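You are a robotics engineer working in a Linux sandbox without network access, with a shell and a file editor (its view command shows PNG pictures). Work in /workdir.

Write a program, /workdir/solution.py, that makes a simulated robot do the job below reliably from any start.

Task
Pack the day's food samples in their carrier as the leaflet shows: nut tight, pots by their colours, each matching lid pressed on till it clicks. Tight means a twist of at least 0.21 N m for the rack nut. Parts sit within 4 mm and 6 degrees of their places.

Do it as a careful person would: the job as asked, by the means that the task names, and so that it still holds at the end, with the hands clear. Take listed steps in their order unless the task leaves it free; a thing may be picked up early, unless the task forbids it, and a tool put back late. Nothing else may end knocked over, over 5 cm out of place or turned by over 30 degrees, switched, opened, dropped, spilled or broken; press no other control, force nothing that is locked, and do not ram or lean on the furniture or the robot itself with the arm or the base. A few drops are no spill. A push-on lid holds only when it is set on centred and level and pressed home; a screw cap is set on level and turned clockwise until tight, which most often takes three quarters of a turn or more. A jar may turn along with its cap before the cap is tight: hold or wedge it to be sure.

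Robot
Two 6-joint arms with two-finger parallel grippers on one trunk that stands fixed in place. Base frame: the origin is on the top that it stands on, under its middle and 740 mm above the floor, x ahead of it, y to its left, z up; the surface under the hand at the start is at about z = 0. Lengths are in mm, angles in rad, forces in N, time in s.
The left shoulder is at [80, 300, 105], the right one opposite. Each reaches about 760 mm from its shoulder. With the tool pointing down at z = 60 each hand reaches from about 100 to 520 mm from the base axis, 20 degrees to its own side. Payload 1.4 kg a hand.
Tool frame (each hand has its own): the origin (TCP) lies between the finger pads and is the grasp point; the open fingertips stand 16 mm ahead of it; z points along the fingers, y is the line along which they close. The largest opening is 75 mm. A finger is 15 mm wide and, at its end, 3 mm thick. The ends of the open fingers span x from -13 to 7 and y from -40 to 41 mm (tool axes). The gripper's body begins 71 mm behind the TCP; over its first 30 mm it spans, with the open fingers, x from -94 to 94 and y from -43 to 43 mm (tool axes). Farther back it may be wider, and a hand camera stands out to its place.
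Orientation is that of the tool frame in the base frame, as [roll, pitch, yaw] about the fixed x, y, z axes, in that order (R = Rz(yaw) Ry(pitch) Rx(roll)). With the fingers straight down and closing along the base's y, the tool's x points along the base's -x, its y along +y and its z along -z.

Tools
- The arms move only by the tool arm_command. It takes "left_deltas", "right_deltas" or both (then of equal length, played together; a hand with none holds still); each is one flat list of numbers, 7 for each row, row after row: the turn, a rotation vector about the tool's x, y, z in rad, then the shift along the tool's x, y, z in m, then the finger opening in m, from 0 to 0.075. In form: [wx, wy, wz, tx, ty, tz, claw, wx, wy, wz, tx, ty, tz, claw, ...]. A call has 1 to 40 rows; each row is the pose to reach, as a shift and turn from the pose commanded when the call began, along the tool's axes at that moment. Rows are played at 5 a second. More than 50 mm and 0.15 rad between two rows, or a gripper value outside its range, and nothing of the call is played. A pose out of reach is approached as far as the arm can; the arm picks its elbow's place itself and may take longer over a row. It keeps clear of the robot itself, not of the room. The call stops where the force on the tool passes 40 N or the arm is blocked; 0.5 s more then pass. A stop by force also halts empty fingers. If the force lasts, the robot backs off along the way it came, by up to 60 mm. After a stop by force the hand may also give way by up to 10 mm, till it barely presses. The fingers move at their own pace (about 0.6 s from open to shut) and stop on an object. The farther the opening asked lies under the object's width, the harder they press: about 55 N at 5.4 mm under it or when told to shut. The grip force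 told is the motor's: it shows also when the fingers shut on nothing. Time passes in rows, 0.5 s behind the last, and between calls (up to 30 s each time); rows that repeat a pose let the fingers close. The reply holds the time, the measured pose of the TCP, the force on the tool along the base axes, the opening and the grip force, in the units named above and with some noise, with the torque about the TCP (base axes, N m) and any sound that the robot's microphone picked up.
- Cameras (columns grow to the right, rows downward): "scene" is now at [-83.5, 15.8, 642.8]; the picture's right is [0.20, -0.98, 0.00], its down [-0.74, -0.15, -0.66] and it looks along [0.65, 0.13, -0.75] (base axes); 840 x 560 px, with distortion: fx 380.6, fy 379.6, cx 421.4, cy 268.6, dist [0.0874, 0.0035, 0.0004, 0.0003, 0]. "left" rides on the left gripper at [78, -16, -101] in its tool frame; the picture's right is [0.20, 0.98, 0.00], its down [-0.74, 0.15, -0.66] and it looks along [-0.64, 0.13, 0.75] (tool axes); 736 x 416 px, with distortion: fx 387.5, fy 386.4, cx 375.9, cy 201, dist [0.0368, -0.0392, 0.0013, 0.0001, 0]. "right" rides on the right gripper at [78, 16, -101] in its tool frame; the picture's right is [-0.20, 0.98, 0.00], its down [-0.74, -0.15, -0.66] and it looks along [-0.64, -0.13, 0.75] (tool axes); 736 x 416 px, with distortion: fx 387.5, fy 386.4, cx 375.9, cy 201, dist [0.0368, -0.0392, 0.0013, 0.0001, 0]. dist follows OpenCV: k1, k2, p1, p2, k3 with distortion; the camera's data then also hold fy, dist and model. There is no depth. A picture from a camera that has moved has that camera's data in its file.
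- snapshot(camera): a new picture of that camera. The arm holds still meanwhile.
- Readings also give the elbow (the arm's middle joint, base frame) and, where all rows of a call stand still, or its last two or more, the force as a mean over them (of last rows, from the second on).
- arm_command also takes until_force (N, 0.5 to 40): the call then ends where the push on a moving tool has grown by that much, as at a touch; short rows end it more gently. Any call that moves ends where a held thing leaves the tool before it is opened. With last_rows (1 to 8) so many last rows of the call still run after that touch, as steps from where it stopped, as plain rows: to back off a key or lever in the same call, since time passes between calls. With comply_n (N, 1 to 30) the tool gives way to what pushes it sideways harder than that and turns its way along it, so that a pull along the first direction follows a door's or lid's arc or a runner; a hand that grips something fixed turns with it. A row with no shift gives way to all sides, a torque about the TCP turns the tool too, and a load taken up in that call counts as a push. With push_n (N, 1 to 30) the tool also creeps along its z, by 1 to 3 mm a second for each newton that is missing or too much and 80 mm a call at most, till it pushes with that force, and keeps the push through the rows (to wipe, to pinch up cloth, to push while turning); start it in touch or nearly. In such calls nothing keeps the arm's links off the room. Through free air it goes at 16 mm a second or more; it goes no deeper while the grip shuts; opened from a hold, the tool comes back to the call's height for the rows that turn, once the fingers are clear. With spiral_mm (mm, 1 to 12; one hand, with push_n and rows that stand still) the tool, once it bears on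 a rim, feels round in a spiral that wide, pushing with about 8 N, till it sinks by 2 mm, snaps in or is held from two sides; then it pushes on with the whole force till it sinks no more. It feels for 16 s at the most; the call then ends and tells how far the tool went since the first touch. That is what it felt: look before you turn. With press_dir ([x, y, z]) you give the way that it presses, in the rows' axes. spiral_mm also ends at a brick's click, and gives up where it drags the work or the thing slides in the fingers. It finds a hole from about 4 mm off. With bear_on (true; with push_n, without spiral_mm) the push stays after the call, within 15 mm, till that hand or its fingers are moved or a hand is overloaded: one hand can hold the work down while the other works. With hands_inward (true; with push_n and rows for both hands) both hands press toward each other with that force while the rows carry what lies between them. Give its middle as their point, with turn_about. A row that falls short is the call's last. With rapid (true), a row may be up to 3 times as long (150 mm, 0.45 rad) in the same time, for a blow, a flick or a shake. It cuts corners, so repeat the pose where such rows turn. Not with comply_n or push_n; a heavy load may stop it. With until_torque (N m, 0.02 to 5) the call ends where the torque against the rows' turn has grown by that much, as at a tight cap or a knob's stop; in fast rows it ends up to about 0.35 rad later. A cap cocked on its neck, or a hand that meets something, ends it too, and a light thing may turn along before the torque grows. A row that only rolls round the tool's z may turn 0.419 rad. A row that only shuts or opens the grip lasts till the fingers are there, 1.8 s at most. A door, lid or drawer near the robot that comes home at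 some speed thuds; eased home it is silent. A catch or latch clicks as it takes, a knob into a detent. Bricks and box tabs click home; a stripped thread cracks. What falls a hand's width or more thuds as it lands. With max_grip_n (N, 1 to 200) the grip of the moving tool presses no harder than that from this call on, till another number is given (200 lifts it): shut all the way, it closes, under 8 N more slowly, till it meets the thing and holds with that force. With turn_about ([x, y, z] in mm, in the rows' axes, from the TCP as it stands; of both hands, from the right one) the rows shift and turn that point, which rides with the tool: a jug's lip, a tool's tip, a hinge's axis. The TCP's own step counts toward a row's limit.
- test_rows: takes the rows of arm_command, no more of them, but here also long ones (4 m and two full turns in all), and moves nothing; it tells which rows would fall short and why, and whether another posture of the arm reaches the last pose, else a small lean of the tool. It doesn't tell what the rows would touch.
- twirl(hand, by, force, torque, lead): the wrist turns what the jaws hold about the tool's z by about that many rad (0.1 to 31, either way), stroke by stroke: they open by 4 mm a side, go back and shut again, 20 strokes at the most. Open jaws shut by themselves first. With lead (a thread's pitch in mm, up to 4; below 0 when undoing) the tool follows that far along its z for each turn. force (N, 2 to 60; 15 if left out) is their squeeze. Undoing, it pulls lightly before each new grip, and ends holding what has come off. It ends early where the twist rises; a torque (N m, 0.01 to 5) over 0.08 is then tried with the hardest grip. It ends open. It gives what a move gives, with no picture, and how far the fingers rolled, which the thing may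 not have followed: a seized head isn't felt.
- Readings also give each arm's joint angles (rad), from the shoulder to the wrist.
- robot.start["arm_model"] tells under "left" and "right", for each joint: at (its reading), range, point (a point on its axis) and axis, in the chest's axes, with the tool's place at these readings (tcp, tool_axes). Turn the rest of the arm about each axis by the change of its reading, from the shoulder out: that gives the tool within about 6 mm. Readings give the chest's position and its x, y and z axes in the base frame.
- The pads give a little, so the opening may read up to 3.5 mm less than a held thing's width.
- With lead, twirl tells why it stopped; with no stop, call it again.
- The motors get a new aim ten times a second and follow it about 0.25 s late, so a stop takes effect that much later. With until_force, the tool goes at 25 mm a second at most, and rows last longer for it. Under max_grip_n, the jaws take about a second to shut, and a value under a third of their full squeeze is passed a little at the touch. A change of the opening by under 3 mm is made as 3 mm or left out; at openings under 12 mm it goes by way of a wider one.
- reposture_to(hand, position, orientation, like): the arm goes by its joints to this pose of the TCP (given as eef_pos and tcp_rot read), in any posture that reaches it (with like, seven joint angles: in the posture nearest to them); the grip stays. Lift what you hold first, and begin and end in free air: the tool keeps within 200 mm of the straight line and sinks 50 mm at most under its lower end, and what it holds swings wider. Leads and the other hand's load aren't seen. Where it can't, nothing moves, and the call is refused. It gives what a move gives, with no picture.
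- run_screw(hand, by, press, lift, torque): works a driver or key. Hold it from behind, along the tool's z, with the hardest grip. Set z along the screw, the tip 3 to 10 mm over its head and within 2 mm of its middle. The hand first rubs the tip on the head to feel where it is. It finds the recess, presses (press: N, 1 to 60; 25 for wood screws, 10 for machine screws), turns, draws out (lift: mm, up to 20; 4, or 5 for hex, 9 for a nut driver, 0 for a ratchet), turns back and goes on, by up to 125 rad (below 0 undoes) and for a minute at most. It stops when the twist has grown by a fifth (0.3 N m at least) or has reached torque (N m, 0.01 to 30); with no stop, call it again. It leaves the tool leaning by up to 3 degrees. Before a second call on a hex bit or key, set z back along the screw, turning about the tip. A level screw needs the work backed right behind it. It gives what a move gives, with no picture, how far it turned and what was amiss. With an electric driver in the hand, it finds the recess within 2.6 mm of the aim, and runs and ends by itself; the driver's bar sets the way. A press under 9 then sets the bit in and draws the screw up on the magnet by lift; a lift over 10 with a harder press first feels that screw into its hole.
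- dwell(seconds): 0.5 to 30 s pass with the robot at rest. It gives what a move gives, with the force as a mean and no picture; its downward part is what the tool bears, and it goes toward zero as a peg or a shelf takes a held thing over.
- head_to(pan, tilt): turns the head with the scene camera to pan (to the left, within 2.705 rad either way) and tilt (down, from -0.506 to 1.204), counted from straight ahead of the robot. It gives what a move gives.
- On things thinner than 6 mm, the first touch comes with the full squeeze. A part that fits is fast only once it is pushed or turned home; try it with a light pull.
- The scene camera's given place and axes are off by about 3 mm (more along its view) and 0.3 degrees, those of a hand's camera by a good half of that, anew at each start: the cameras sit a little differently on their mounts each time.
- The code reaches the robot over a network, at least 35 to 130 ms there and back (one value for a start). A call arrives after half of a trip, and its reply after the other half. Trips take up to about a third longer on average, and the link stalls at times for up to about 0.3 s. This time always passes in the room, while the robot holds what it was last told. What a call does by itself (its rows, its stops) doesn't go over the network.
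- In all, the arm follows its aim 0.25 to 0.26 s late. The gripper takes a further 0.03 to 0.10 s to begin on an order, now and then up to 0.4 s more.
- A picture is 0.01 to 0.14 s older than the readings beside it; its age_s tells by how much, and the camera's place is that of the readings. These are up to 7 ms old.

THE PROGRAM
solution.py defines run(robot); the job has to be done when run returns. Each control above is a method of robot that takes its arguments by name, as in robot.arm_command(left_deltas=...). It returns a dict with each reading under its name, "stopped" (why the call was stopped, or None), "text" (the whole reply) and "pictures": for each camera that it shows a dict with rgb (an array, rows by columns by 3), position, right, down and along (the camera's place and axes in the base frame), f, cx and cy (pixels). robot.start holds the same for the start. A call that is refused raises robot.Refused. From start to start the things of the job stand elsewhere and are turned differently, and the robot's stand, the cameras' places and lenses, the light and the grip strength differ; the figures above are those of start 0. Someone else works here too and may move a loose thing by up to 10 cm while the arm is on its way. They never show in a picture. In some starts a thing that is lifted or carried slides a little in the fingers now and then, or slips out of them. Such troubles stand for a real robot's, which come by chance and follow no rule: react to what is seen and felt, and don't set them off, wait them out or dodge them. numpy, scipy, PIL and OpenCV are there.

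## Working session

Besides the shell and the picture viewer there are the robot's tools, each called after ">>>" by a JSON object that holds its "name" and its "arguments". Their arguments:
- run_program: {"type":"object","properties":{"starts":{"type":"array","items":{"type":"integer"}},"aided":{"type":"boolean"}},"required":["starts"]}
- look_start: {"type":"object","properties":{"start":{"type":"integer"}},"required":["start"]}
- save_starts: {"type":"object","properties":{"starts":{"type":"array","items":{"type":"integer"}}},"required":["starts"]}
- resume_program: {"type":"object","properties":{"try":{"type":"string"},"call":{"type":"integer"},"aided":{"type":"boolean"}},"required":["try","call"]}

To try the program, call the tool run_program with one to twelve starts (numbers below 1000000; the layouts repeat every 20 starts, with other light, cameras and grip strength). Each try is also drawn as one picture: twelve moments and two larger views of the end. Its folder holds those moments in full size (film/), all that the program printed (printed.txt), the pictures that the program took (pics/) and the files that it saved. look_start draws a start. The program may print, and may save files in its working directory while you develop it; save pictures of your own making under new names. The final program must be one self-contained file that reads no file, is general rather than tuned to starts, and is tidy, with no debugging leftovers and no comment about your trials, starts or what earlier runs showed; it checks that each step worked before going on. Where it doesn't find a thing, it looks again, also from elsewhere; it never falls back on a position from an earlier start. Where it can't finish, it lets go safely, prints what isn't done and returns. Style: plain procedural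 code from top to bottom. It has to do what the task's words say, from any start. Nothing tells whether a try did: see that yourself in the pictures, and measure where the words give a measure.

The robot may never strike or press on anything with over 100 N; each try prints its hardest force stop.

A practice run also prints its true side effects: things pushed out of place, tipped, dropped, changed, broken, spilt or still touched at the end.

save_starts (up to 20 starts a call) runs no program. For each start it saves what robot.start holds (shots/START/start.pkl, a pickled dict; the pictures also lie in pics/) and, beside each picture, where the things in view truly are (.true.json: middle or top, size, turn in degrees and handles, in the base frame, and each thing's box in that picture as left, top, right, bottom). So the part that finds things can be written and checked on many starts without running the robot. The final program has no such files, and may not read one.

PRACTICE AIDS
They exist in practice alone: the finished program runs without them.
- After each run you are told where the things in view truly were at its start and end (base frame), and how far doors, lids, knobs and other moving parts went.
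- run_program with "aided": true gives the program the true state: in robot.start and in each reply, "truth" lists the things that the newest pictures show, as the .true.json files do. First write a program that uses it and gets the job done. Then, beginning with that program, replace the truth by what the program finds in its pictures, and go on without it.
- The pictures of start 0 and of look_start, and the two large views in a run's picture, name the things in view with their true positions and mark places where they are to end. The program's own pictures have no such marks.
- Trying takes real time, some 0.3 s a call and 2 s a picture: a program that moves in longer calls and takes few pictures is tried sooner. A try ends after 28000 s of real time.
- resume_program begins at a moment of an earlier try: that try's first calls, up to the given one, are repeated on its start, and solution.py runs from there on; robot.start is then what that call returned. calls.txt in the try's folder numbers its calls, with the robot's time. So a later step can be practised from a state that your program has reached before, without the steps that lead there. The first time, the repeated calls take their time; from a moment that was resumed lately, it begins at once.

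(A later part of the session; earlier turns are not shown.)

```bash
cd /workdir; cp core.py solution.py; cp core.py /tmp/clean_v2.py; md5sum solution.py; sed -n 1640,1966p solution.py
```

```text
53c57f9cdd60ecbe009a6967ebd881f0  solution.py
    poses = pose(turn=np.outer(twists, UP)) @ pose_of((0, 0, 0), T[:3, :3])
    poses[:, :3, 3] = middle + radius * sizes[:, None] * spoke(angles)
    drive(arm, joint_path(arm, poses))


def set_down(arm, seat, planned):
    """Set the held thing on a seat; tells whether it went all the way."""
    thing, entry = arm.held, HOLDS[arm.held.kind].entry
    if thing.kind == 'pack' and seat.parent is world.carrier:
        asked = slant_in(arm, seat, planned)
    else:
        asked = max(entry - 10, -2)
        come_down(arm, carry_over(arm, seat, planned), entry + 5, asked)
    T = tool_for(thing, place_of(seat), inv(thing.T), planned)
    left, radius, near = lower_in(arm, T, asked), 2, np.clip(entry / 5, 2.5, 5)
    while left > near and radius <= 4:
        jiggle(arm, T, radius)
        left, before = lower_in(arm, T, left), left
        radius = 2 if left < before - 8 else radius + 2
    check_hold(arm)
    return left <= near


def press_home(arm):
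    """Press the held lid on, ever harder, till it is heard to click."""
    lid, q, point = arm.held, arm.q.copy(), where(arm.held)[:3, 3]
    try:
        for force in range(12, 37, 4):
            if press(arm, q, point, force)[arm.name + '_force'][2] > 30 or world.snaps > arm.plan.snaps:
                break
    except Setback as setback:
        print(setback)
    press(arm, q, point, 0)
    lid.clicked = world.snaps > arm.plan.snaps
    return lid.clicked


def thread_takes(arm):
    """Turn the held nut a little and pull lightly; tells whether the stud holds it."""
    nut = where(arm.held)
    turns = pose(turn=np.outer(np.arange(0, -16, -5) * DEG, UP))
    drive(arm, joint_path(arm, raised(nut @ turns @ inv(nut) @ where(arm), -3)))
    height = where(arm)[2, 3]
    shift_up(arm, 12)
    return where(arm)[2, 3] < height + 5


def goes_home(arm, seat, planned):
    """One try at seating the held thing.  A nut that seems too high may be on its thread for all that."""
    down = set_down(arm, seat, planned)
    if on_pot(seat):
        return down and press_home(arm)
    return down or (arm.held is world.nut and seat.parent is world.carrier and thread_takes(arm))


def let_go(arm, parent):
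    """Open the fingers, rise clear of the thing and see where it stays."""
    thing, hold = arm.held, HOLDS[arm.held.kind]
    play(arm, [arm.q + arm.trim])
    set_fingers(arm, arm.plan.opening)
    attach(thing, parent)
    loosen(thing, spread(1.5, 1))
    arm.held = None
    shift_up(arm, hold.top - hold.tips + 25)
    see_where_it_stays(arm, thing)


def move(plan):
    """Take a thing to its seat as planned."""
    arm, thing = plan.arm, plan.thing
    world.failures.append(plan.pick)  # a pose counts as failed till it has worked
    pick_up(plan)
    world.failures[-1], plan.snaps = plan.put, world.snaps
    for _ in range(3):
        if goes_home(arm, plan.seat, plan.put):
            let_go(arm, plan.seat.parent)
            world.failures.pop()
            return
    raise Setback(f'the {thing.name} will not go home')


def put_back(arm):
    """Set the held thing down where it was taken from."""
    set_down(arm, arm.plan.origin, arm.plan.pick)
    let_go(arm, None)


def clear_hand(arm):
    """Set down what a hand still holds, where it came from or else on whatever is under it, and move aside."""
    try:
        if arm.held:
            put_back(arm)
    except Setback as setback:
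        print(setback)
    if arm.held:
        lower_in(arm, raised(where(arm), -where(arm.held)[2, 3]), np.inf)
        let_go(arm, None)
    park(arm)


def back_off():
    """After a setback: let go of what is only touched, and raise the hands that are low."""
    for arm in world.arms:
        arm.trim = FIRST_TRIM
        try:
            if arm.held:
                check_hold(arm)
        except Setback as setback:
            print(setback)
        try:
            if not arm.held and arm.opening == 0:
                set_fingers(arm, min(max(arm.width + 14, 42), 75))
            if where(arm)[2, 3] < 140:
                shift_up(arm, min(140 - where(arm)[2, 3], 50))
        except Setback as setback:
            print(setback)


# ---------------------------------------------------------------------------------------- the nut

TIGHT = .21  # N m
THREAD_PITCH = 1.25
# Where the tool grips the nut, at any height of it on the thread.
NUT_GRIP = 103 * UP


def plan_strokes():
    """The arm, the lean and the row of headings that give the longest easy stroke round the stud."""
    stud, ways = apply(where(world.carrier), [NUT_GRIP])[0], []
    for arm, lean in itertools.product(world.arms, np.arange(0, 26, 5) * DEG):
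        direction, distance = bearing(arm, stud)
        headings = direction + np.arange(102, -103, -6) * DEG
        poses = tool_pose(stud, headings, lean)
        fits = slack(arm, readings_for(arm, raised(poses, 6))) > .08
        fits &= intrusion(terrain(arm, [world.nut]), poses, hand_points([HOLDS['nut'].opening])).around < 0
        for good, run in itertools.groupby(range(len(fits)), fits.__getitem__):
            run = list(run)
            if good and len(run) > 5:
                ways.append((len(run) - 40 * lean - distance / 50, arm, lean, headings[run]))
    if not ways:
        raise Setback('the nut is out of reach')
    return max(ways, key=lambda way: way[0])[1:]


def resists(twists):
    """Whether the latest twists lie well over TIGHT beyond the wrist's friction; they dip where the fingers slip."""
    friction = np.median(twists[:-4][:12]) if len(twists) > 8 else .1
    return len(twists) > 1 and np.mean(sorted(twists[-4:])[-2:]) - friction > TIGHT + .12


def tighten():
    """Turn the nut down, stroke by stroke, till it resists."""
    nut, hold = world.nut, HOLDS['nut']
    arm, lean, headings = plan_strokes()

    def aim(heading=headings[0]):
        return tool_pose(apply(where(world.carrier), [NUT_GRIP])[0], heading, lean)

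    def check():
        watch_carrier(arm.camera)

    park(other_arm(arm))
    arm.opening = hold.opening
    travel(arm, raised(aim(), 32 + RUN_UP))
    check()
    rehearse(arm, aim, 32, 32, 3, check)
    come_down(arm, aim(), 32, 0)
    for _ in range(int(9 * 2 * np.pi / np.ptp(headings)) + 1):
        set_fingers(arm, 0, 45)
        if abs(arm.width - hold.width) > 3:
            raise Setback('the fingers missed the nut')
        parts = 1 if nut.T[2, 3] > TUBE_TOP + 1.6 else len(headings) // 3
        for part in np.array_split(headings[1:], parts):
            nut.twists.append(drive(arm, joint_path(arm, aim(part)))[arm.name + '_ft_torque'][2])
            if resists(nut.twists):
                break
        play(arm, [arm.q + arm.trim])
        set_fingers(arm, hold.opening)
        nut.T[2, 3] = max(nut.T[2, 3] - THREAD_PITCH * (headings[0] - part[-1]) / (2 * np.pi), TUBE_TOP)
        loosen(nut, spread((0, 0, .3), 0))
        loosen(world.carrier, spread((1, 1, 0), (0, 0, 1)))
        if resists(nut.twists):
            shift_up(arm, 40)
            check()
            nut.tight = nut.T[2, 3] < TUBE_TOP + 2.5
            return
        drive(arm, joint_path(arm, aim(headings[::-1])))
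        check()
    raise Setback('the nut keeps turning')


# ---------------------------------------------------------------------------------------- the job

def sits(thing, seat):
    """Whether a thing is on a seat, well within the 4 mm and 6 degrees that are allowed."""
    T = inv(seat.T) @ relate(thing, seat.parent)[0]
    turn = wrap(yaw_of(T), SYMMETRY[thing.kind]) if thing.kind in SYMMETRY else 0
    return (thing.found and thing.parent is seat.parent and (thing.kind != 'lid' or thing.clicked)
            and norm(T[:2, 3]) < 3.5 and (T[2, 3] < 3.5 or thing is world.nut) and np.hypot(tilt_of(T), turn) < 5 * DEG)


def still_open(pairs):
    """The pairs of a thing and a seat for it of which neither is done with."""
    done = [(thing, seat) for thing, seat in pairs if sits(thing, seat)]
    return [(thing, seat) for thing, seat in pairs if not any(thing is a or seat is b for a, b in done)]


def detours(thing, seat):
    """Pairs of a free place where a thing may be set down on its way, and the seat that it would go to from there.

    These are where its like have stood.  A fallen pot may be stood up all over the tray, or be laid there handily.
    """
    places = [spot.seat.T for spot in world.vacated if spot.kind == thing.kind and spot.seat.T[2, 3] < 15]
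    if lies(thing) and world.tray.found:
        places += [where(world.tray) @ pose((x, y, 4)) for x in (-70, -23, 23, 70) for y in (-104, -52, 0, 52, 104)]
    others = [where(other)[:3, 3] for other in world.things[1:-1] if other.found and not lies(other)]
    places = [T for T in places if norm(others - T[:3, 3], axis=1).min() > 2 * HALF_WIDTH[thing.kind] + 7]
    pairs = [(seat_on(None, T), seat) for T in places]
    if lies(thing):
        for T in places:
            inward = bearing(nearest_arm(T[:3, 3]), T[:3, 3])[0] + np.pi
            pairs.append((seat_on(None, pose(T[:3, 3], inward * UP) @ ON_ITS_SIDE), seat_on(None, T)))
    return pairs


def next_plan(pairs):
    """The first good plan for one of the pairs; else one that sets a thing where it is easier to take; else any."""
    plans = []
    for thing, seat in pairs:
        plan = None if lies(thing) else choose_plan(thing, seat)
        if plan and plan.cost < GOOD_COST:
            return plan
        if plan:
            plans.append(plan)
    for thing, seat in pairs:
        for spot, goal in detours(thing, seat):
            first = choose_plan(thing, spot)
            before, thing.T = thing.T, inv(where(thing.parent)) @ spot.T
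            second = first and choose_plan(thing, goal)
            thing.T = before
            if second:
                first.cost += second.cost + (2 if goal is seat else 12)
                plans.append(first)
    if not plans:
        raise Setback(f'there is no way to bring the {pairs[0][0].name} to its place')
    return min(plans, key=lambda plan: plan.cost)


def stow(pairs):
    """Do one step of the leaflet, given the pairs of a thing and a seat that it may take; tells whether it is done."""
    setbacks = []
    for _ in range(6 + 3 * len(pairs)):
        try:
            for arm in world.arms:
                if arm.held:
                    put_back(arm)
            if not still_open(pairs):
                break
            keep_track(world.scene)
            for thing in world.things[:-1]:
                if not is_there(thing):
                    find(thing)
            unsure = [thing for thing in world.things if not thing.sure]
            world.surroundings = np.minimum(world.surroundings, map_surroundings(unsure))
            move(next_plan(still_open(pairs)))
            setbacks = []
        except Setback as setback:
            print(setback)
            back_off()
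            setbacks.append(str(setback))
            if setbacks.count(str(setback)) == 4:
                break
    return not still_open(pairs)


def far_first(pairs, arm):
    """Far seats come first, so that the hand needn't reach over what it has set down."""
    return sorted(pairs, key=lambda pair: -bearing(arm, place_of(pair[1])[:3, 3])[1])


def screw_on():
    """Set the nut on the stud and tighten it; tells whether it is tight."""
    for _ in range(4):
        if world.nut.tight or not stow([(world.nut, seat_on(world.carrier, pose(THREAD_START * UP)))]):
            break
        try:
            tighten()
        except Setback as setback:
            print(setback)
            back_off()
    return world.nut.tight


def pack_carrier():
    """Follow the leaflet; returns the names of the steps that are not done."""
    carrier = world.carrier
    pockets = [seat_on(carrier, pose((0, y, FLOOR_TOP))) for y in (-POCKET_Y, POCKET_Y)]
    packs = far_first([(pack, pocket) for pocket in pockets for pack in world.packs], world.left)
    rack = [(world.rack, seat_on(carrier, pose(WALL_TOP * UP)))]
    pots = far_first([(world.pots[colour], seat_on(carrier, pose((a * HOLE_X, b * HOLE_Y, PACK_TOP))))
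                      for colour, (a, b) in CORNERS.items()], world.right)
    lids = [(world.lids[pot.colour], seat_on(pot, pose(LID_REST * UP))) for pot, _ in pots]
    steps = [('the cold packs', packs), ('the rack', rack), ('the nut', None), ('the pots', pots), ('the lids', lids)]
    for number, (_, pairs) in enumerate(steps):
        if not (stow(pairs) if pairs else screw_on()):
            return [name for name, _ in steps[number:]]
    for arm in world.arms:
        park(arm)
    shows = look(world.scene).shows
    for lid, _ in lids:
        if shows[lid.name] is False:
            see_where_it_stays(nearest_arm(where(lid)[:3, 3]), lid)
    return ['the lids'] if still_open(lids) else []


def run(robot):
    try:
        get_bearings(robot)
        undone = pack_carrier()
    except Setback as setback:
        undone = [f'the job ({setback})']
    for arm in world.arms:
        try:
            clear_hand(arm)
        except Setback as setback:
            undone.append(f'clearing the {arm.name} hand ({setback})')
    print('Not done: ' + ', '.join(undone) if undone else 'The carrier is packed.')
```

>>> {"name": "run_program", "arguments": {"starts": [2000,2001,2002,2003,2004,2005,2006,2007,2008,2009,2010,2011]}}

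```text
start 2000: the program ran to its end; ended at 1194 s after 433 calls; force stops 0; side effects: none; picture: runs/056_start2000/film.png
truly, at the start (base frame, mm): sample carrier middle [282.0, 60.0, 53.0], turned -82.0 degrees; cold pack middle [253.0, 309.0, 15.0], turned -92.0 degrees; cold pack middle [325.0, 306.0, 15.0], turned -92.0 degrees; pot rack middle [441.0, 311.0, 33.0], turned 85.0 degrees; lentil sample pot middle [381.0, -260.0, 37.0], turned -92.0 degrees; omelette sample pot middle [254.0, -176.0, 37.0], turned -92.0 degrees; salad sample pot middle [384.0, -180.0, 37.0], turned -92.0 degrees; custard sample pot middle [251.0, -256.0, 37.0], turned -92.0 degrees; rack nut middle [237.0, -108.0, 11.0], turned -100.0 degrees; red pot lid middle [320.0, -138.0, 10.0], turned -92.0 degrees; blue pot lid middle [455.0, -133.0, 10.0], turned -92.0 degrees; green pot lid middle [451.0, -263.0, 10.0], turned -92.0 degrees; yellow pot lid middle [317.0, -223.0, 10.0], turned -92.0 degrees; cold pack tray middle [365.0, 305.0, 6.0], turned -92.0 degrees; sample pot tray middle [358.0, -189.0, 5.0], turned -92.0 degrees; red napkin middle [323.0, -445.0, 25.0], its own corners [[270.0, -353.0, 6.0], [270.0, -498.0, 7.0], [350.0, -537.0, 49.0], [384.0, -357.0, 6.0]], 35% lying open
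truly, at the end (base frame, mm): sample carrier middle [282.0, 60.0, 53.0], turned -82.0 degrees; cold pack middle [321.0, 65.0, 21.0], turned -82.0 degrees; cold pack middle [244.0, 54.0, 21.0], turned 98.0 degrees; pot rack middle [282.0, 60.0, 71.0], turned 98.0 degrees; lentil sample pot middle [315.0, 111.0, 65.0], turned -35.0 degrees; omelette sample pot middle [329.0, 20.0, 65.0], turned -127.0 degrees; salad sample pot middle [236.0, 101.0, 65.0], turned -4.0 degrees; custard sample pot middle [250.0, 9.0, 65.0], turned -54.0 degrees; rack nut middle [282.0, 60.0, 98.0], turned -104.0 degrees; red pot lid middle [315.0, 111.0, 97.0], turned -65.0 degrees; blue pot lid middle [329.0, 20.0, 97.0], turned -62.0 degrees; green pot lid middle [236.0, 101.0, 97.0], turned 30.0 degrees; yellow pot lid middle [250.0, 9.0, 97.0], turned -53.0 degrees; red napkin middle [323.0, -445.0, 25.0], its own corners [[270.0, -353.0, 6.0], [270.0, -498.0, 7.0], [350.0, -537.0, 49.0], [384.0, -357.0, 6.0]], 35% lying open; cane basket middle [295.0, -428.0, 20.0], turned -90.0 degrees; teal t-shirt middle [457.0, 559.0, 48.0], its own corners (two of the hem, then the upper outer ends) [[466.0, 465.0, 8.0], [439.0, 569.0, 6.0], [586.0, 478.0, 16.0], [398.0, 490.0, 5.0]], the middle of its top edge [490.0, 669.0, 9.0], 12% lying open
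The carrier is packed.

start 2001: the program ran to its end; ended at 1126 s after 426 calls; force stops 0; side effects: none; picture: runs/056_start2001/film.png
truly, at the start (base frame, mm): sample carrier middle [279.0, 32.0, 53.0], turned -84.0 degrees; cold pack middle [171.0, 272.0, 15.0], turned -90.0 degrees; cold pack middle [243.0, 272.0, 15.0], turned -90.0 degrees; pot rack middle [353.0, 271.0, 33.0], turned -90.0 degrees; lentil sample pot middle [333.0, -289.0, 37.0], turned -88.0 degrees; omelette sample pot middle [200.0, -215.0, 37.0], turned -88.0 degrees; salad sample pot middle [330.0, -209.0, 37.0], turned -88.0 degrees; custard sample pot middle [203.0, -295.0, 37.0], turned -88.0 degrees; rack nut middle [212.0, -159.0, 11.0], turned 38.0 degrees; red pot lid middle [291.0, -143.0, 10.0], turned 170.0 degrees; blue pot lid middle [397.0, -156.0, 10.0], turned -88.0 degrees; green pot lid middle [420.0, -254.0, 10.0], turned 82.0 degrees; yellow pot lid middle [267.0, -257.0, 10.0], turned -88.0 degrees; cold pack tray middle [283.0, 271.0, 6.0], turned -90.0 degrees; sample pot tray middle [305.0, -220.0, 5.0], turned -88.0 degrees; teal t-shirt middle [407.0, 509.0, 48.0], its own corners (two of the hem, then the upper outer ends) [[416.0, 415.0, 8.0], [389.0, 519.0, 6.0], [536.0, 428.0, 16.0], [348.0, 440.0, 5.0]], the middle of its top edge [440.0, 619.0, 9.0], 12% lying open
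truly, at the end (base frame, mm): sample carrier middle [279.0, 32.0, 53.0], turned -84.0 degrees; cold pack middle [239.0, 29.0, 21.0], turned -84.0 degrees; cold pack middle [319.0, 35.0, 21.0], turned -84.0 degrees; pot rack middle [278.0, 31.0, 71.0], turned -84.0 degrees; lentil sample pot middle [313.0, 80.0, 65.0], turned -22.0 degrees; omelette sample pot middle [323.0, -11.0, 65.0], turned -165.0 degrees; salad sample pot middle [234.0, 72.0, 65.0], turned -7.0 degrees; custard sample pot middle [244.0, -19.0, 65.0], turned -20.0 degrees; rack nut middle [279.0, 32.0, 98.0], turned -1.0 degrees; red pot lid middle [313.0, 80.0, 97.0], turned 142.0 degrees; blue pot lid middle [323.0, -11.0, 97.0], turned -31.0 degrees; green pot lid middle [234.0, 72.0, 97.0], turned 131.0 degrees; yellow pot lid middle [244.0, -19.0, 97.0], turned 7.0 degrees; red napkin middle [273.0, -495.0, 25.0], its own corners [[220.0, -403.0, 6.0], [220.0, -548.0, 7.0], [300.0, -587.0, 49.0], [334.0, -407.0, 6.0]], 35% lying open; cane basket middle [245.0, -478.0, 20.0], turned -90.0 degrees; teal t-shirt middle [407.0, 509.0, 48.0], its own corners (two of the hem, then the upper outer ends) [[416.0, 415.0, 8.0], [389.0, 519.0, 6.0], [536.0, 428.0, 16.0], [348.0, 440.0, 5.0]], the middle of its top edge [440.0, 619.0, 9.0], 12% lying open
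The carrier is packed.

start 2002: the program ran to its end; ended at 1239 s after 449 calls; force stops 0; side effects: none; picture: runs/056_start2002/film.png
truly, at the start (base frame, mm): sample carrier middle [363.0, 102.0, 53.0], turned -3.0 degrees; cold pack middle [246.0, 349.0, 15.0], turned -83.0 degrees; cold pack middle [318.0, 357.0, 15.0], turned -83.0 degrees; pot rack middle [427.0, 370.0, 33.0], turned -83.0 degrees; lentil sample pot middle [375.0, -205.0, 37.0], turned -91.0 degrees; omelette sample pot middle [246.0, -122.0, 37.0], turned -91.0 degrees; salad sample pot middle [376.0, -125.0, 37.0], turned -91.0 degrees; custard sample pot middle [245.0, -201.0, 37.0], turned -91.0 degrees; rack nut middle [248.0, -57.0, 11.0], turned -91.0 degrees; red pot lid middle [312.0, -83.0, 10.0], turned -91.0 degrees; blue pot lid middle [470.0, -59.0, 10.0], turned -128.0 degrees; green pot lid middle [444.0, -206.0, 10.0], turned -91.0 degrees; yellow pot lid middle [310.0, -168.0, 10.0], turned -91.0 degrees; cold pack tray middle [358.0, 362.0, 6.0], turned -83.0 degrees; red napkin middle [323.0, -395.0, 25.0], its own corners [[270.0, -303.0, 6.0], [270.0, -448.0, 7.0], [350.0, -487.0, 49.0], [384.0, -307.0, 6.0]], 35% lying open; cane basket middle [295.0, -378.0, 20.0], turned -90.0 degrees
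truly, at the end (base frame, mm): sample carrier middle [306.0, 121.0, 53.0], turned -2.0 degrees; cold pack middle [305.0, 80.0, 21.0], turned -2.0 degrees; cold pack middle [308.0, 161.0, 21.0], turned 178.0 degrees; pot rack middle [306.0, 121.0, 71.0], turned 177.0 degrees; lentil sample pot middle [262.0, 162.0, 65.0], turned -10.0 degrees; omelette sample pot middle [354.0, 159.0, 65.0], turned -33.0 degrees; salad sample pot middle [259.0, 82.0, 65.0], turned -79.0 degrees; custard sample pot middle [350.0, 79.0, 65.0], turned 158.0 degrees; rack nut middle [306.0, 121.0, 98.0], turned 164.0 degrees; red pot lid middle [262.0, 162.0, 97.0], turned -80.0 degrees; blue pot lid middle [354.0, 159.0, 97.0], turned -110.0 degrees; green pot lid middle [259.0, 82.0, 97.0], turned 31.0 degrees; yellow pot lid middle [350.0, 79.0, 97.0], turned -41.0 degrees; red napkin middle [323.0, -395.0, 25.0], its own corners [[270.0, -303.0, 6.0], [270.0, -448.0, 7.0], [350.0, -487.0, 49.0], [384.0, -307.0, 6.0]], 35% lying open; cane basket middle [295.0, -378.0, 20.0], turned -90.0 degrees; cold pack tray middle [358.0, 362.0, 6.0], turned -83.0 degrees
The carrier is packed.

start 2003: the program ran to its end; ended at 1130 s after 426 calls; force stops 0; side effects: none; picture: runs/056_start2003/film.png
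truly, at the start (base frame, mm): sample carrier middle [235.0, 13.0, 53.0], turned 0.0 degrees; cold pack middle [203.0, 260.0, 15.0], turned -94.0 degrees; cold pack middle [275.0, 255.0, 15.0], turned -94.0 degrees; pot rack middle [385.0, 247.0, 33.0], turned -94.0 degrees; lentil sample pot middle [331.0, -302.0, 37.0], turned -96.0 degrees; omelette sample pot middle [211.0, -208.0, 37.0], turned -96.0 degrees; salad sample pot middle [340.0, -223.0, 37.0], turned -96.0 degrees; custard sample pot middle [202.0, -288.0, 37.0], turned -96.0 degrees; rack nut middle [218.0, -144.0, 11.0], turned -96.0 degrees; red pot lid middle [280.0, -176.0, 10.0], turned -96.0 degrees; blue pot lid middle [415.0, -181.0, 10.0], turned -96.0 degrees; green pot lid middle [420.0, -251.0, 10.0], turned 79.0 degrees; yellow pot lid middle [270.0, -260.0, 10.0], turned -96.0 degrees; cold pack tray middle [315.0, 252.0, 6.0], turned -94.0 degrees; sample pot tray middle [314.0, -230.0, 5.0], turned -96.0 degrees; teal t-shirt middle [407.0, 509.0, 48.0], its own corners (two of the hem, then the upper outer ends) [[416.0, 415.0, 8.0], [389.0, 519.0, 6.0], [536.0, 428.0, 16.0], [348.0, 440.0, 5.0]], the middle of its top edge [440.0, 619.0, 9.0], 12% lying open
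truly, at the end (base frame, mm): sample carrier middle [235.0, 13.0, 53.0], turned 0.0 degrees; cold pack middle [235.0, 53.0, 21.0], turned 0.0 degrees; cold pack middle [233.0, -27.0, 21.0], turned 0.0 degrees; pot rack middle [234.0, 14.0, 71.0], turned 180.0 degrees; lentil sample pot middle [189.0, 53.0, 65.0], turned -15.0 degrees; omelette sample pot middle [281.0, 53.0, 65.0], turned -61.0 degrees; salad sample pot middle [189.0, -27.0, 65.0], turned -76.0 degrees; custard sample pot middle [281.0, -27.0, 65.0], turned -107.0 degrees; rack nut middle [235.0, 13.0, 98.0], turned -116.0 degrees; red pot lid middle [189.0, 53.0, 97.0], turned -49.0 degrees; blue pot lid middle [281.0, 53.0, 97.0], turned -37.0 degrees; green pot lid middle [189.0, -27.0, 97.0], turned 139.0 degrees; yellow pot lid middle [281.0, -27.0, 97.0], turned -43.0 degrees; red napkin middle [273.0, -495.0, 25.0], its own corners [[220.0, -403.0, 6.0], [220.0, -548.0, 7.0], [300.0, -587.0, 49.0], [334.0, -407.0, 6.0]], 35% lying open; cane basket middle [245.0, -478.0, 20.0], turned -90.0 degrees; teal t-shirt middle [407.0, 509.0, 48.0], its own corners (two of the hem, then the upper outer ends) [[416.0, 415.0, 8.0], [389.0, 519.0, 6.0], [536.0, 428.0, 16.0], [348.0, 440.0, 5.0]], the middle of its top edge [440.0, 619.0, 9.0], 12% lying open
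The carrier is packed.

start 2004: the program ran to its end; ended at 1228 s after 457 calls; force stops 0; side effects: none; picture: runs/056_start2004/film.png
truly, at the start (base frame, mm): sample carrier middle [324.0, 18.0, 53.0], turned 82.0 degrees; cold pack middle [253.0, 260.0, 15.0], turned -89.0 degrees; cold pack middle [325.0, 261.0, 15.0], turned -89.0 degrees; pot rack middle [435.0, 263.0, 33.0], turned -89.0 degrees; lentil sample pot middle [386.0, -304.0, 37.0], turned -87.0 degrees; omelette sample pot middle [252.0, -231.0, 37.0], turned -87.0 degrees; salad sample pot middle [382.0, -224.0, 37.0], turned -87.0 degrees; custard sample pot middle [256.0, -311.0, 37.0], turned -87.0 degrees; rack nut middle [230.0, -149.0, 11.0], turned -115.0 degrees; red pot lid middle [315.0, -188.0, 10.0], turned -87.0 degrees; blue pot lid middle [449.0, -171.0, 10.0], turned -87.0 degrees; green pot lid middle [462.0, -250.0, 10.0], turned -24.0 degrees; yellow pot lid middle [319.0, -273.0, 10.0], turned -87.0 degrees; cold pack tray middle [365.0, 262.0, 6.0], turned -89.0 degrees; sample pot tray middle [357.0, -236.0, 5.0], turned -87.0 degrees; teal t-shirt middle [457.0, 509.0, 48.0], its own corners (two of the hem, then the upper outer ends) [[466.0, 415.0, 8.0], [439.0, 519.0, 6.0], [586.0, 428.0, 16.0], [398.0, 440.0, 5.0]], the middle of its top edge [490.0, 619.0, 9.0], 12% lying open
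truly, at the end (base frame, mm): sample carrier middle [324.0, 18.0, 53.0], turned 82.0 degrees; cold pack middle [364.0, 10.0, 21.0], turned -98.0 degrees; cold pack middle [285.0, 23.0, 21.0], turned 82.0 degrees; pot rack middle [323.0, 18.0, 71.0], turned -98.0 degrees; lentil sample pot middle [278.0, -23.0, 65.0], turned -27.0 degrees; omelette sample pot middle [290.0, 68.0, 65.0], turned -26.0 degrees; salad sample pot middle [357.0, -35.0, 65.0], turned -106.0 degrees; custard sample pot middle [370.0, 57.0, 65.0], turned -26.0 degrees; rack nut middle [324.0, 18.0, 98.0], turned 169.0 degrees; red pot lid middle [278.0, -23.0, 97.0], turned -65.0 degrees; blue pot lid middle [290.0, 68.0, 97.0], turned -71.0 degrees; green pot lid middle [357.0, -35.0, 97.0], turned 12.0 degrees; yellow pot lid middle [370.0, 57.0, 97.0], turned -46.0 degrees; red napkin middle [323.0, -495.0, 25.0], its own corners [[270.0, -403.0, 6.0], [270.0, -548.0, 7.0], [350.0, -587.0, 49.0], [384.0, -407.0, 6.0]], 35% lying open; cane basket middle [295.0, -478.0, 20.0], turned -90.0 degrees; teal t-shirt middle [457.0, 509.0, 48.0], its own corners (two of the hem, then the upper outer ends) [[466.0, 415.0, 8.0], [439.0, 519.0, 6.0], [586.0, 428.0, 16.0], [398.0, 440.0, 5.0]], the middle of its top edge [490.0, 619.0, 9.0], 12% lying open
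The carrier is packed.

start 2005: the program ran to its end; ended at 1254 s after 466 calls; force stops 0; side effects: none; picture: runs/056_start2005/film.png
truly, at the start (base frame, mm): sample carrier middle [258.0, 10.0, 53.0], turned -96.0 degrees; cold pack middle [186.0, 266.0, 15.0], turned -94.0 degrees; cold pack middle [258.0, 261.0, 15.0], turned -94.0 degrees; pot rack middle [367.0, 254.0, 33.0], turned -94.0 degrees; lentil sample pot middle [340.0, -300.0, 37.0], turned -90.0 degrees; omelette sample pot middle [210.0, -220.0, 37.0], turned -90.0 degrees; salad sample pot middle [340.0, -220.0, 37.0], turned -90.0 degrees; custard sample pot middle [210.0, -300.0, 37.0], turned -90.0 degrees; rack nut middle [210.0, -155.0, 11.0], turned -90.0 degrees; red pot lid middle [275.0, -180.0, 10.0], turned -90.0 degrees; blue pot lid middle [410.0, -170.0, 10.0], turned -90.0 degrees; green pot lid middle [410.0, -300.0, 10.0], turned -90.0 degrees; yellow pot lid middle [275.0, -265.0, 10.0], turned -90.0 degrees; cold pack tray middle [298.0, 259.0, 6.0], turned -94.0 degrees; sample pot tray middle [315.0, -230.0, 5.0], turned -90.0 degrees; teal t-shirt middle [407.0, 509.0, 48.0], its own corners (two of the hem, then the upper outer ends) [[416.0, 415.0, 8.0], [389.0, 519.0, 6.0], [536.0, 428.0, 16.0], [348.0, 440.0, 5.0]], the middle of its top edge [440.0, 619.0, 9.0], 12% lying open
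truly, at the end (base frame, mm): sample carrier middle [258.0, 10.0, 53.0], turned -96.0 degrees; cold pack middle [217.0, 14.0, 21.0], turned -96.0 degrees; cold pack middle [298.0, 5.0, 21.0], turned -96.0 degrees; pot rack middle [257.0, 10.0, 71.0], turned -96.0 degrees; lentil sample pot middle [302.0, 51.0, 65.0], turned -45.0 degrees; omelette sample pot middle [293.0, -39.0, 65.0], turned -155.0 degrees; salad sample pot middle [222.0, 58.0, 65.0], turned -16.0 degrees; custard sample pot middle [214.0, -31.0, 65.0], turned -29.0 degrees; rack nut middle [258.0, 10.0, 98.0], turned -115.0 degrees; red pot lid middle [302.0, 51.0, 97.0], turned -50.0 degrees; blue pot lid middle [293.0, -39.0, 97.0], turned -46.0 degrees; green pot lid middle [222.0, 58.0, 97.0], turned 66.0 degrees; yellow pot lid middle [214.0, -31.0, 97.0], turned -66.0 degrees; red napkin middle [273.0, -495.0, 25.0], its own corners [[220.0, -403.0, 6.0], [220.0, -548.0, 7.0], [300.0, -587.0, 49.0], [334.0, -407.0, 6.0]], 35% lying open; cane basket middle [245.0, -478.0, 20.0], turned -90.0 degrees; teal t-shirt middle [407.0, 509.0, 48.0], its own corners (two of the hem, then the upper outer ends) [[416.0, 415.0, 8.0], [389.0, 519.0, 6.0], [536.0, 428.0, 16.0], [348.0, 440.0, 5.0]], the middle of its top edge [440.0, 619.0, 9.0], 12% lying open
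stopped in row 6 (right hand): the held thing left the tool; the commanded pose is now the measured one
the blue pot slipped out
The carrier is packed.

start 2006: the program ran to its end; ended at 1273 s after 474 calls; force stops 0; side effects: none; picture: runs/056_start2006/film.png
truly, at the start (base frame, mm): sample carrier middle [298.0, 24.0, 53.0], turned 170.0 degrees; cold pack middle [203.0, 270.0, 15.0], turned -90.0 degrees; cold pack middle [275.0, 270.0, 15.0], turned -90.0 degrees; pot rack middle [385.0, 270.0, 33.0], turned -90.0 degrees; lentil sample pot middle [340.0, -290.0, 37.0], turned -87.0 degrees; omelette sample pot middle [206.0, -218.0, 37.0], turned -87.0 degrees; salad sample pot middle [336.0, -210.0, 37.0], turned -87.0 degrees; custard sample pot middle [211.0, -297.0, 37.0], turned -87.0 degrees; rack nut middle [203.0, -153.0, 11.0], turned -87.0 degrees; red pot lid middle [269.0, -174.0, 10.0], turned -87.0 degrees; blue pot lid middle [426.0, -187.0, 10.0], turned 83.0 degrees; green pot lid middle [410.0, -286.0, 10.0], turned -87.0 degrees; yellow pot lid middle [274.0, -259.0, 10.0], turned -87.0 degrees; cold pack tray middle [315.0, 270.0, 6.0], turned -90.0 degrees; sample pot tray middle [312.0, -222.0, 5.0], turned -87.0 degrees; teal t-shirt middle [407.0, 509.0, 48.0], its own corners (two of the hem, then the upper outer ends) [[416.0, 415.0, 8.0], [389.0, 519.0, 6.0], [536.0, 428.0, 16.0], [348.0, 440.0, 5.0]], the middle of its top edge [440.0, 619.0, 9.0], 12% lying open
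truly, at the end (base frame, mm): sample carrier middle [298.0, 24.0, 53.0], turned 170.0 degrees; cold pack middle [305.0, 64.0, 21.0], turned -11.0 degrees; cold pack middle [291.0, -15.0, 21.0], turned -11.0 degrees; pot rack middle [297.0, 24.0, 71.0], turned 170.0 degrees; lentil sample pot middle [335.0, -24.0, 65.0], turned -153.0 degrees; omelette sample pot middle [244.0, -8.0, 65.0], turned -60.0 degrees; salad sample pot middle [348.0, 54.0, 65.0], turned -64.0 degrees; custard sample pot middle [259.0, 71.0, 65.0], turned 8.0 degrees; rack nut middle [298.0, 24.0, 98.0], turned -127.0 degrees; red pot lid middle [335.0, -24.0, 97.0], turned -70.0 degrees; blue pot lid middle [244.0, -8.0, 97.0], turned 149.0 degrees; green pot lid middle [348.0, 54.0, 97.0], turned 41.0 degrees; yellow pot lid middle [259.0, 71.0, 97.0], turned -46.0 degrees; red napkin middle [273.0, -495.0, 25.0], its own corners [[220.0, -403.0, 6.0], [220.0, -548.0, 7.0], [300.0, -587.0, 49.0], [334.0, -407.0, 6.0]], 35% lying open; cane basket middle [245.0, -478.0, 20.0], turned -90.0 degrees; teal t-shirt middle [407.0, 509.0, 48.0], its own corners (two of the hem, then the upper outer ends) [[416.0, 415.0, 8.0], [389.0, 519.0, 6.0], [536.0, 428.0, 16.0], [348.0, 440.0, 5.0]], the middle of its top edge [440.0, 619.0, 9.0], 12% lying open
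The carrier is packed.

start 2007: the program ran to its end; ended at 1126 s after 418 calls; force stops 0; side effects: none; picture: runs/056_start2007/film.png
truly, at the start (base frame, mm): sample carrier middle [338.0, -22.0, 53.0], turned -10.0 degrees; cold pack middle [229.0, 218.0, 15.0], turned -89.0 degrees; cold pack middle [301.0, 219.0, 15.0], turned -89.0 degrees; pot rack middle [411.0, 220.0, 33.0], turned -89.0 degrees; lentil sample pot middle [374.0, -348.0, 37.0], turned -90.0 degrees; omelette sample pot middle [244.0, -269.0, 37.0], turned -90.0 degrees; salad sample pot middle [374.0, -268.0, 37.0], turned -90.0 degrees; custard sample pot middle [244.0, -349.0, 37.0], turned -90.0 degrees; rack nut middle [252.0, -186.0, 11.0], turned -117.0 degrees; red pot lid middle [309.0, -228.0, 10.0], turned -90.0 degrees; blue pot lid middle [413.0, -199.0, 10.0], turned 173.0 degrees; green pot lid middle [459.0, -339.0, 10.0], turned 127.0 degrees; yellow pot lid middle [309.0, -313.0, 10.0], turned -90.0 degrees; sample pot tray middle [349.0, -278.0, 5.0], turned -90.0 degrees; cold pack tray middle [341.0, 219.0, 6.0], turned -89.0 degrees; teal t-shirt middle [457.0, 459.0, 48.0], its own corners (two of the hem, then the upper outer ends) [[466.0, 365.0, 8.0], [439.0, 469.0, 6.0], [586.0, 378.0, 16.0], [398.0, 390.0, 5.0]], the middle of its top edge [490.0, 569.0, 9.0], 12% lying open
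truly, at the end (base frame, mm): sample carrier middle [337.0, -22.0, 53.0], turned -10.0 degrees; cold pack middle [330.0, -62.0, 21.0], turned 170.0 degrees; cold pack middle [344.0, 16.0, 21.0], turned -10.0 degrees; pot rack middle [338.0, -23.0, 70.0], turned 170.0 degrees; lentil sample pot middle [298.0, 25.0, 65.0], turned 15.0 degrees; omelette sample pot middle [390.0, 10.0, 65.0], turned -54.0 degrees; salad sample pot middle [286.0, -53.0, 65.0], turned -55.0 degrees; custard sample pot middle [377.0, -69.0, 65.0], turned -86.0 degrees; rack nut middle [337.0, -22.0, 98.0], turned 151.0 degrees; red pot lid middle [298.0, 25.0, 97.0], turned -56.0 degrees; blue pot lid middle [390.0, 10.0, 97.0], turned 119.0 degrees; green pot lid middle [286.0, -53.0, 97.0], turned -144.0 degrees; yellow pot lid middle [377.0, -69.0, 97.0], turned -42.0 degrees; cane basket middle [295.0, -528.0, 20.0], turned -90.0 degrees; red napkin middle [323.0, -545.0, 25.0], its own corners [[270.0, -453.0, 6.0], [270.0, -598.0, 7.0], [350.0, -637.0, 49.0], [384.0, -457.0, 6.0]], 35% lying open; teal t-shirt middle [457.0, 459.0, 48.0], its own corners (two of the hem, then the upper outer ends) [[466.0, 365.0, 8.0], [439.0, 469.0, 6.0], [586.0, 378.0, 16.0], [398.0, 390.0, 5.0]], the middle of its top edge [490.0, 569.0, 9.0], 12% lying open
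The carrier is packed.

start 2008: the program ran to its end; ended at 1156 s after 435 calls; force stops 0; side effects: none; picture: runs/056_start2008/film.png
truly, at the start (base frame, mm): sample carrier middle [268.0, 24.0, 53.0], turned -102.0 degrees; cold pack middle [203.0, 270.0, 15.0], turned -90.0 degrees; cold pack middle [275.0, 270.0, 15.0], turned -90.0 degrees; pot rack middle [385.0, 270.0, 33.0], turned -90.0 degrees; lentil sample pot middle [340.0, -300.0, 37.0], turned -90.0 degrees; omelette sample pot middle [210.0, -220.0, 37.0], turned -90.0 degrees; salad sample pot middle [340.0, -220.0, 37.0], turned -90.0 degrees; custard sample pot middle [210.0, -300.0, 37.0], turned -90.0 degrees; rack nut middle [210.0, -155.0, 11.0], turned -90.0 degrees; red pot lid middle [275.0, -180.0, 10.0], turned -90.0 degrees; blue pot lid middle [430.0, -184.0, 10.0], turned -179.0 degrees; green pot lid middle [410.0, -300.0, 10.0], turned -90.0 degrees; yellow pot lid middle [275.0, -265.0, 10.0], turned -90.0 degrees; cold pack tray middle [315.0, 270.0, 6.0], turned -90.0 degrees; sample pot tray middle [315.0, -230.0, 5.0], turned -90.0 degrees; teal t-shirt middle [407.0, 509.0, 48.0], its own corners (two of the hem, then the upper outer ends) [[416.0, 415.0, 8.0], [389.0, 519.0, 6.0], [536.0, 428.0, 16.0], [348.0, 440.0, 5.0]], the middle of its top edge [440.0, 619.0, 9.0], 12% lying open
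truly, at the end (base frame, mm): sample carrier middle [268.0, 24.0, 53.0], turned -102.0 degrees; cold pack middle [228.0, 31.0, 21.0], turned -102.0 degrees; cold pack middle [307.0, 16.0, 21.0], turned -102.0 degrees; pot rack middle [267.0, 24.0, 71.0], turned -102.0 degrees; lentil sample pot middle [316.0, 60.0, 65.0], turned 10.0 degrees; omelette sample pot middle [297.0, -30.0, 65.0], turned -139.0 degrees; salad sample pot middle [238.0, 78.0, 65.0], turned -38.0 degrees; custard sample pot middle [218.0, -13.0, 65.0], turned -75.0 degrees; rack nut middle [268.0, 24.0, 98.0], turned -130.0 degrees; red pot lid middle [316.0, 60.0, 97.0], turned -61.0 degrees; blue pot lid middle [297.0, -30.0, 97.0], turned -125.0 degrees; green pot lid middle [238.0, 78.0, 97.0], turned 45.0 degrees; yellow pot lid middle [218.0, -13.0, 97.0], turned -43.0 degrees; red napkin middle [273.0, -495.0, 25.0], its own corners [[220.0, -403.0, 6.0], [220.0, -548.0, 7.0], [300.0, -587.0, 49.0], [334.0, -407.0, 6.0]], 35% lying open; cane basket middle [245.0, -478.0, 20.0], turned -90.0 degrees; teal t-shirt middle [407.0, 509.0, 48.0], its own corners (two of the hem, then the upper outer ends) [[416.0, 415.0, 8.0], [389.0, 519.0, 6.0], [536.0, 428.0, 16.0], [348.0, 440.0, 5.0]], the middle of its top edge [440.0, 619.0, 9.0], 12% lying open
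The carrier is packed.

start 2009: the program ran to its end; ended at 1109 s after 408 calls; force stops 0; side effects: none; picture: runs/056_start2009/film.png
truly, at the start (base frame, mm): sample carrier middle [276.0, 4.0, 53.0], turned -86.0 degrees; cold pack middle [195.0, 254.0, 15.0], turned -93.0 degrees; cold pack middle [267.0, 251.0, 15.0], turned -93.0 degrees; pot rack middle [377.0, 245.0, 33.0], turned -93.0 degrees; lentil sample pot middle [340.0, -300.0, 37.0], turned -90.0 degrees; omelette sample pot middle [210.0, -220.0, 37.0], turned -90.0 degrees; salad sample pot middle [340.0, -220.0, 37.0], turned -90.0 degrees; custard sample pot middle [210.0, -300.0, 37.0], turned -90.0 degrees; rack nut middle [207.0, -137.0, 11.0], turned -32.0 degrees; red pot lid middle [275.0, -180.0, 10.0], turned -90.0 degrees; blue pot lid middle [424.0, -193.0, 10.0], turned 22.0 degrees; green pot lid middle [410.0, -300.0, 10.0], turned -90.0 degrees; yellow pot lid middle [275.0, -265.0, 10.0], turned -90.0 degrees; cold pack tray middle [307.0, 249.0, 6.0], turned -93.0 degrees; sample pot tray middle [315.0, -230.0, 5.0], turned -90.0 degrees; teal t-shirt middle [407.0, 509.0, 48.0], its own corners (two of the hem, then the upper outer ends) [[416.0, 415.0, 8.0], [389.0, 519.0, 6.0], [536.0, 428.0, 16.0], [348.0, 440.0, 5.0]], the middle of its top edge [440.0, 619.0, 9.0], 12% lying open
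truly, at the end (base frame, mm): sample carrier middle [276.0, 4.0, 53.0], turned -86.0 degrees; cold pack middle [315.0, 7.0, 21.0], turned -86.0 degrees; cold pack middle [237.0, 0.0, 21.0], turned 94.0 degrees; pot rack middle [276.0, 3.0, 71.0], turned -86.0 degrees; lentil sample pot middle [311.0, 51.0, 65.0], turned -37.0 degrees; omelette sample pot middle [319.0, -40.0, 65.0], turned 23.0 degrees; salad sample pot middle [231.0, 45.0, 65.0], turned -22.0 degrees; custard sample pot middle [240.0, -45.0, 65.0], turned -17.0 degrees; rack nut middle [276.0, 4.0, 98.0], turned -36.0 degrees; red pot lid middle [311.0, 51.0, 97.0], turned -42.0 degrees; blue pot lid middle [319.0, -40.0, 97.0], turned 67.0 degrees; green pot lid middle [231.0, 45.0, 97.0], turned 58.0 degrees; yellow pot lid middle [240.0, -45.0, 97.0], turned -18.0 degrees; red napkin middle [273.0, -495.0, 25.0], its own corners [[220.0, -403.0, 6.0], [220.0, -548.0, 7.0], [300.0, -587.0, 49.0], [334.0, -407.0, 6.0]], 35% lying open; cane basket middle [245.0, -478.0, 20.0], turned -90.0 degrees; teal t-shirt middle [407.0, 509.0, 48.0], its own corners (two of the hem, then the upper outer ends) [[416.0, 415.0, 8.0], [389.0, 519.0, 6.0], [536.0, 428.0, 16.0], [348.0, 440.0, 5.0]], the middle of its top edge [440.0, 619.0, 9.0], 12% lying open
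The carrier is packed.

start 2010: the program ran to its end; ended at 1277 s after 476 calls; force stops 0; side effects: none; picture: runs/056_start2010/film.png
truly, at the start (base frame, mm): sample carrier middle [245.0, 7.0, 53.0], turned -87.0 degrees; cold pack middle [203.0, 270.0, 15.0], turned -90.0 degrees; cold pack middle [275.0, 270.0, 15.0], turned -90.0 degrees; pot rack middle [385.0, 270.0, 33.0], turned -90.0 degrees; lentil sample pot middle [340.0, -300.0, 37.0], turned -90.0 degrees; omelette sample pot middle [210.0, -220.0, 37.0], turned -90.0 degrees; salad sample pot middle [340.0, -220.0, 37.0], turned -90.0 degrees; custard sample pot middle [210.0, -300.0, 37.0], turned -90.0 degrees; rack nut middle [193.0, -154.0, 11.0], turned 8.0 degrees; red pot lid middle [275.0, -180.0, 10.0], turned -90.0 degrees; blue pot lid middle [418.0, -197.0, 10.0], turned 17.0 degrees; green pot lid middle [410.0, -300.0, 10.0], turned -90.0 degrees; yellow pot lid middle [275.0, -265.0, 10.0], turned -90.0 degrees; cold pack tray middle [315.0, 270.0, 6.0], turned -90.0 degrees; sample pot tray middle [315.0, -230.0, 5.0], turned -90.0 degrees; teal t-shirt middle [407.0, 509.0, 48.0], its own corners (two of the hem, then the upper outer ends) [[416.0, 415.0, 8.0], [389.0, 519.0, 6.0], [536.0, 428.0, 16.0], [348.0, 440.0, 5.0]], the middle of its top edge [440.0, 619.0, 9.0], 12% lying open
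truly, at the end (base frame, mm): sample carrier middle [245.0, 7.0, 53.0], turned -87.0 degrees; cold pack middle [206.0, 4.0, 21.0], turned -87.0 degrees; cold pack middle [286.0, 8.0, 21.0], turned -87.0 degrees; pot rack middle [245.0, 7.0, 71.0], turned -87.0 degrees; lentil sample pot middle [283.0, 55.0, 65.0], turned -31.0 degrees; omelette sample pot middle [288.0, -37.0, 65.0], turned -147.0 degrees; salad sample pot middle [203.0, 49.0, 65.0], turned -16.0 degrees; custard sample pot middle [208.0, -42.0, 65.0], turned -13.0 degrees; rack nut middle [245.0, 7.0, 98.0], turned 49.0 degrees; red pot lid middle [283.0, 55.0, 97.0], turned -51.0 degrees; blue pot lid middle [288.0, -37.0, 97.0], turned 84.0 degrees; green pot lid middle [203.0, 49.0, 97.0], turned 77.0 degrees; yellow pot lid middle [208.0, -42.0, 97.0], turned -62.0 degrees; red napkin middle [273.0, -495.0, 25.0], its own corners [[220.0, -403.0, 6.0], [220.0, -548.0, 7.0], [300.0, -587.0, 49.0], [334.0, -407.0, 6.0]], 35% lying open; cane basket middle [245.0, -478.0, 20.0], turned -90.0 degrees; teal t-shirt middle [407.0, 509.0, 48.0], its own corners (two of the hem, then the upper outer ends) [[416.0, 415.0, 8.0], [389.0, 519.0, 6.0], [536.0, 428.0, 16.0], [348.0, 440.0, 5.0]], the middle of its top edge [440.0, 619.0, 9.0], 12% lying open
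The carrier is packed.

start 2011: the program did not end by itself; ended at 9 s after 5 calls; force stops 0; side effects: none; picture: runs/056_start2011/film.png
truly, at the start (base frame, mm): sample carrier middle [299.0, 122.0, 53.0], turned 89.0 degrees; cold pack middle [248.0, 368.0, 15.0], turned -88.0 degrees; cold pack middle [320.0, 370.0, 15.0], turned -88.0 degrees; pot rack middle [430.0, 374.0, 33.0], turned -88.0 degrees; lentil sample pot middle [375.0, -189.0, 37.0], turned -88.0 degrees; omelette sample pot middle [243.0, -114.0, 37.0], turned -88.0 degrees; salad sample pot middle [373.0, -109.0, 37.0], turned -88.0 degrees; custard sample pot middle [246.0, -194.0, 37.0], turned -88.0 degrees; rack nut middle [229.0, -59.0, 11.0], turned 3.0 degrees; red pot lid middle [306.0, -71.0, 10.0], turned -88.0 degrees; blue pot lid middle [441.0, -56.0, 10.0], turned -88.0 degrees; green pot lid middle [445.0, -186.0, 10.0], turned -88.0 degrees; yellow pot lid middle [309.0, -156.0, 10.0], turned -88.0 degrees; cold pack tray middle [360.0, 372.0, 6.0], turned -88.0 degrees; red napkin middle [323.0, -395.0, 25.0], its own corners [[270.0, -303.0, 6.0], [270.0, -448.0, 7.0], [350.0, -487.0, 49.0], [384.0, -307.0, 6.0]], 35% lying open; cane basket middle [295.0, -378.0, 20.0], turned -90.0 degrees
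truly, at the end (base frame, mm): sample carrier middle [299.0, 122.0, 53.0], turned 89.0 degrees; cold pack middle [248.0, 368.0, 15.0], turned -88.0 degrees; cold pack middle [320.0, 370.0, 15.0], turned -88.0 degrees; pot rack middle [430.0, 374.0, 33.0], turned -88.0 degrees; lentil sample pot middle [375.0, -189.0, 37.0], turned -88.0 degrees; omelette sample pot middle [243.0, -114.0, 37.0], turned -88.0 degrees; salad sample pot middle [373.0, -109.0, 37.0], turned -88.0 degrees; custard sample pot middle [246.0, -194.0, 37.0], turned -88.0 degrees; rack nut middle [229.0, -59.0, 11.0], turned 3.0 degrees; red pot lid middle [306.0, -71.0, 10.0], turned -88.0 degrees; blue pot lid middle [441.0, -56.0, 10.0], turned -88.0 degrees; green pot lid middle [445.0, -186.0, 10.0], turned -88.0 degrees; yellow pot lid middle [309.0, -156.0, 10.0], turned -88.0 degrees; red napkin middle [323.0, -395.0, 25.0], its own corners [[270.0, -303.0, 6.0], [270.0, -448.0, 7.0], [350.0, -487.0, 49.0], [384.0, -307.0, 6.0]], 35% lying open; cane basket middle [295.0, -378.0, 20.0], turned -90.0 degrees; cold pack tray middle [360.0, 372.0, 6.0], turned -88.0 degrees
```

```bash
cd /workdir; ls runs/056_start2011; cat runs/056_start2011/printed.txt; cat runs/056_start2011/calls.txt; ls runs/056_start2011/pics; echo; head -30 runs/056_start2002/calls.txt
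```

```text
calls.txt
film
film.png
pics
printed.txt
solution.py
1 1.1 s reposture_to
2 4.3 s arm_command
3 5.5 s reposture_to
4 8.8 s arm_command
5 8.9 s snapshot
000_left.json
000_left.png
000_right.json
000_right.png
000_scene.json
000_scene.png
006_scene.json
006_scene.png

1 1.1 s reposture_to
2 4.4 s arm_command
3 5.5 s reposture_to
4 8.7 s arm_command
5 8.8 s snapshot
6 35.5 s arm_command
7 35.6 s snapshot
8 35.9 s snapshot
9 37.3 s snapshot
10 37.5 s snapshot
11 46.1 s arm_command
12 46.2 s snapshot
13 46.5 s snapshot
14 53.7 s arm_command
15 53.9 s snapshot
16 54.1 s snapshot
17 62.8 s arm_command
18 62.9 s snapshot
19 63.1 s snapshot
20 70.8 s arm_command
21 70.8 s snapshot
22 71.1 s snapshot
23 81.7 s arm_command
24 82.7 s arm_command
25 92.0 s arm_command
26 97.4 s arm_command
27 97.5 s snapshot
28 97.7 s snapshot
29 106.0 s arm_command
30 106.1 s snapshot
```

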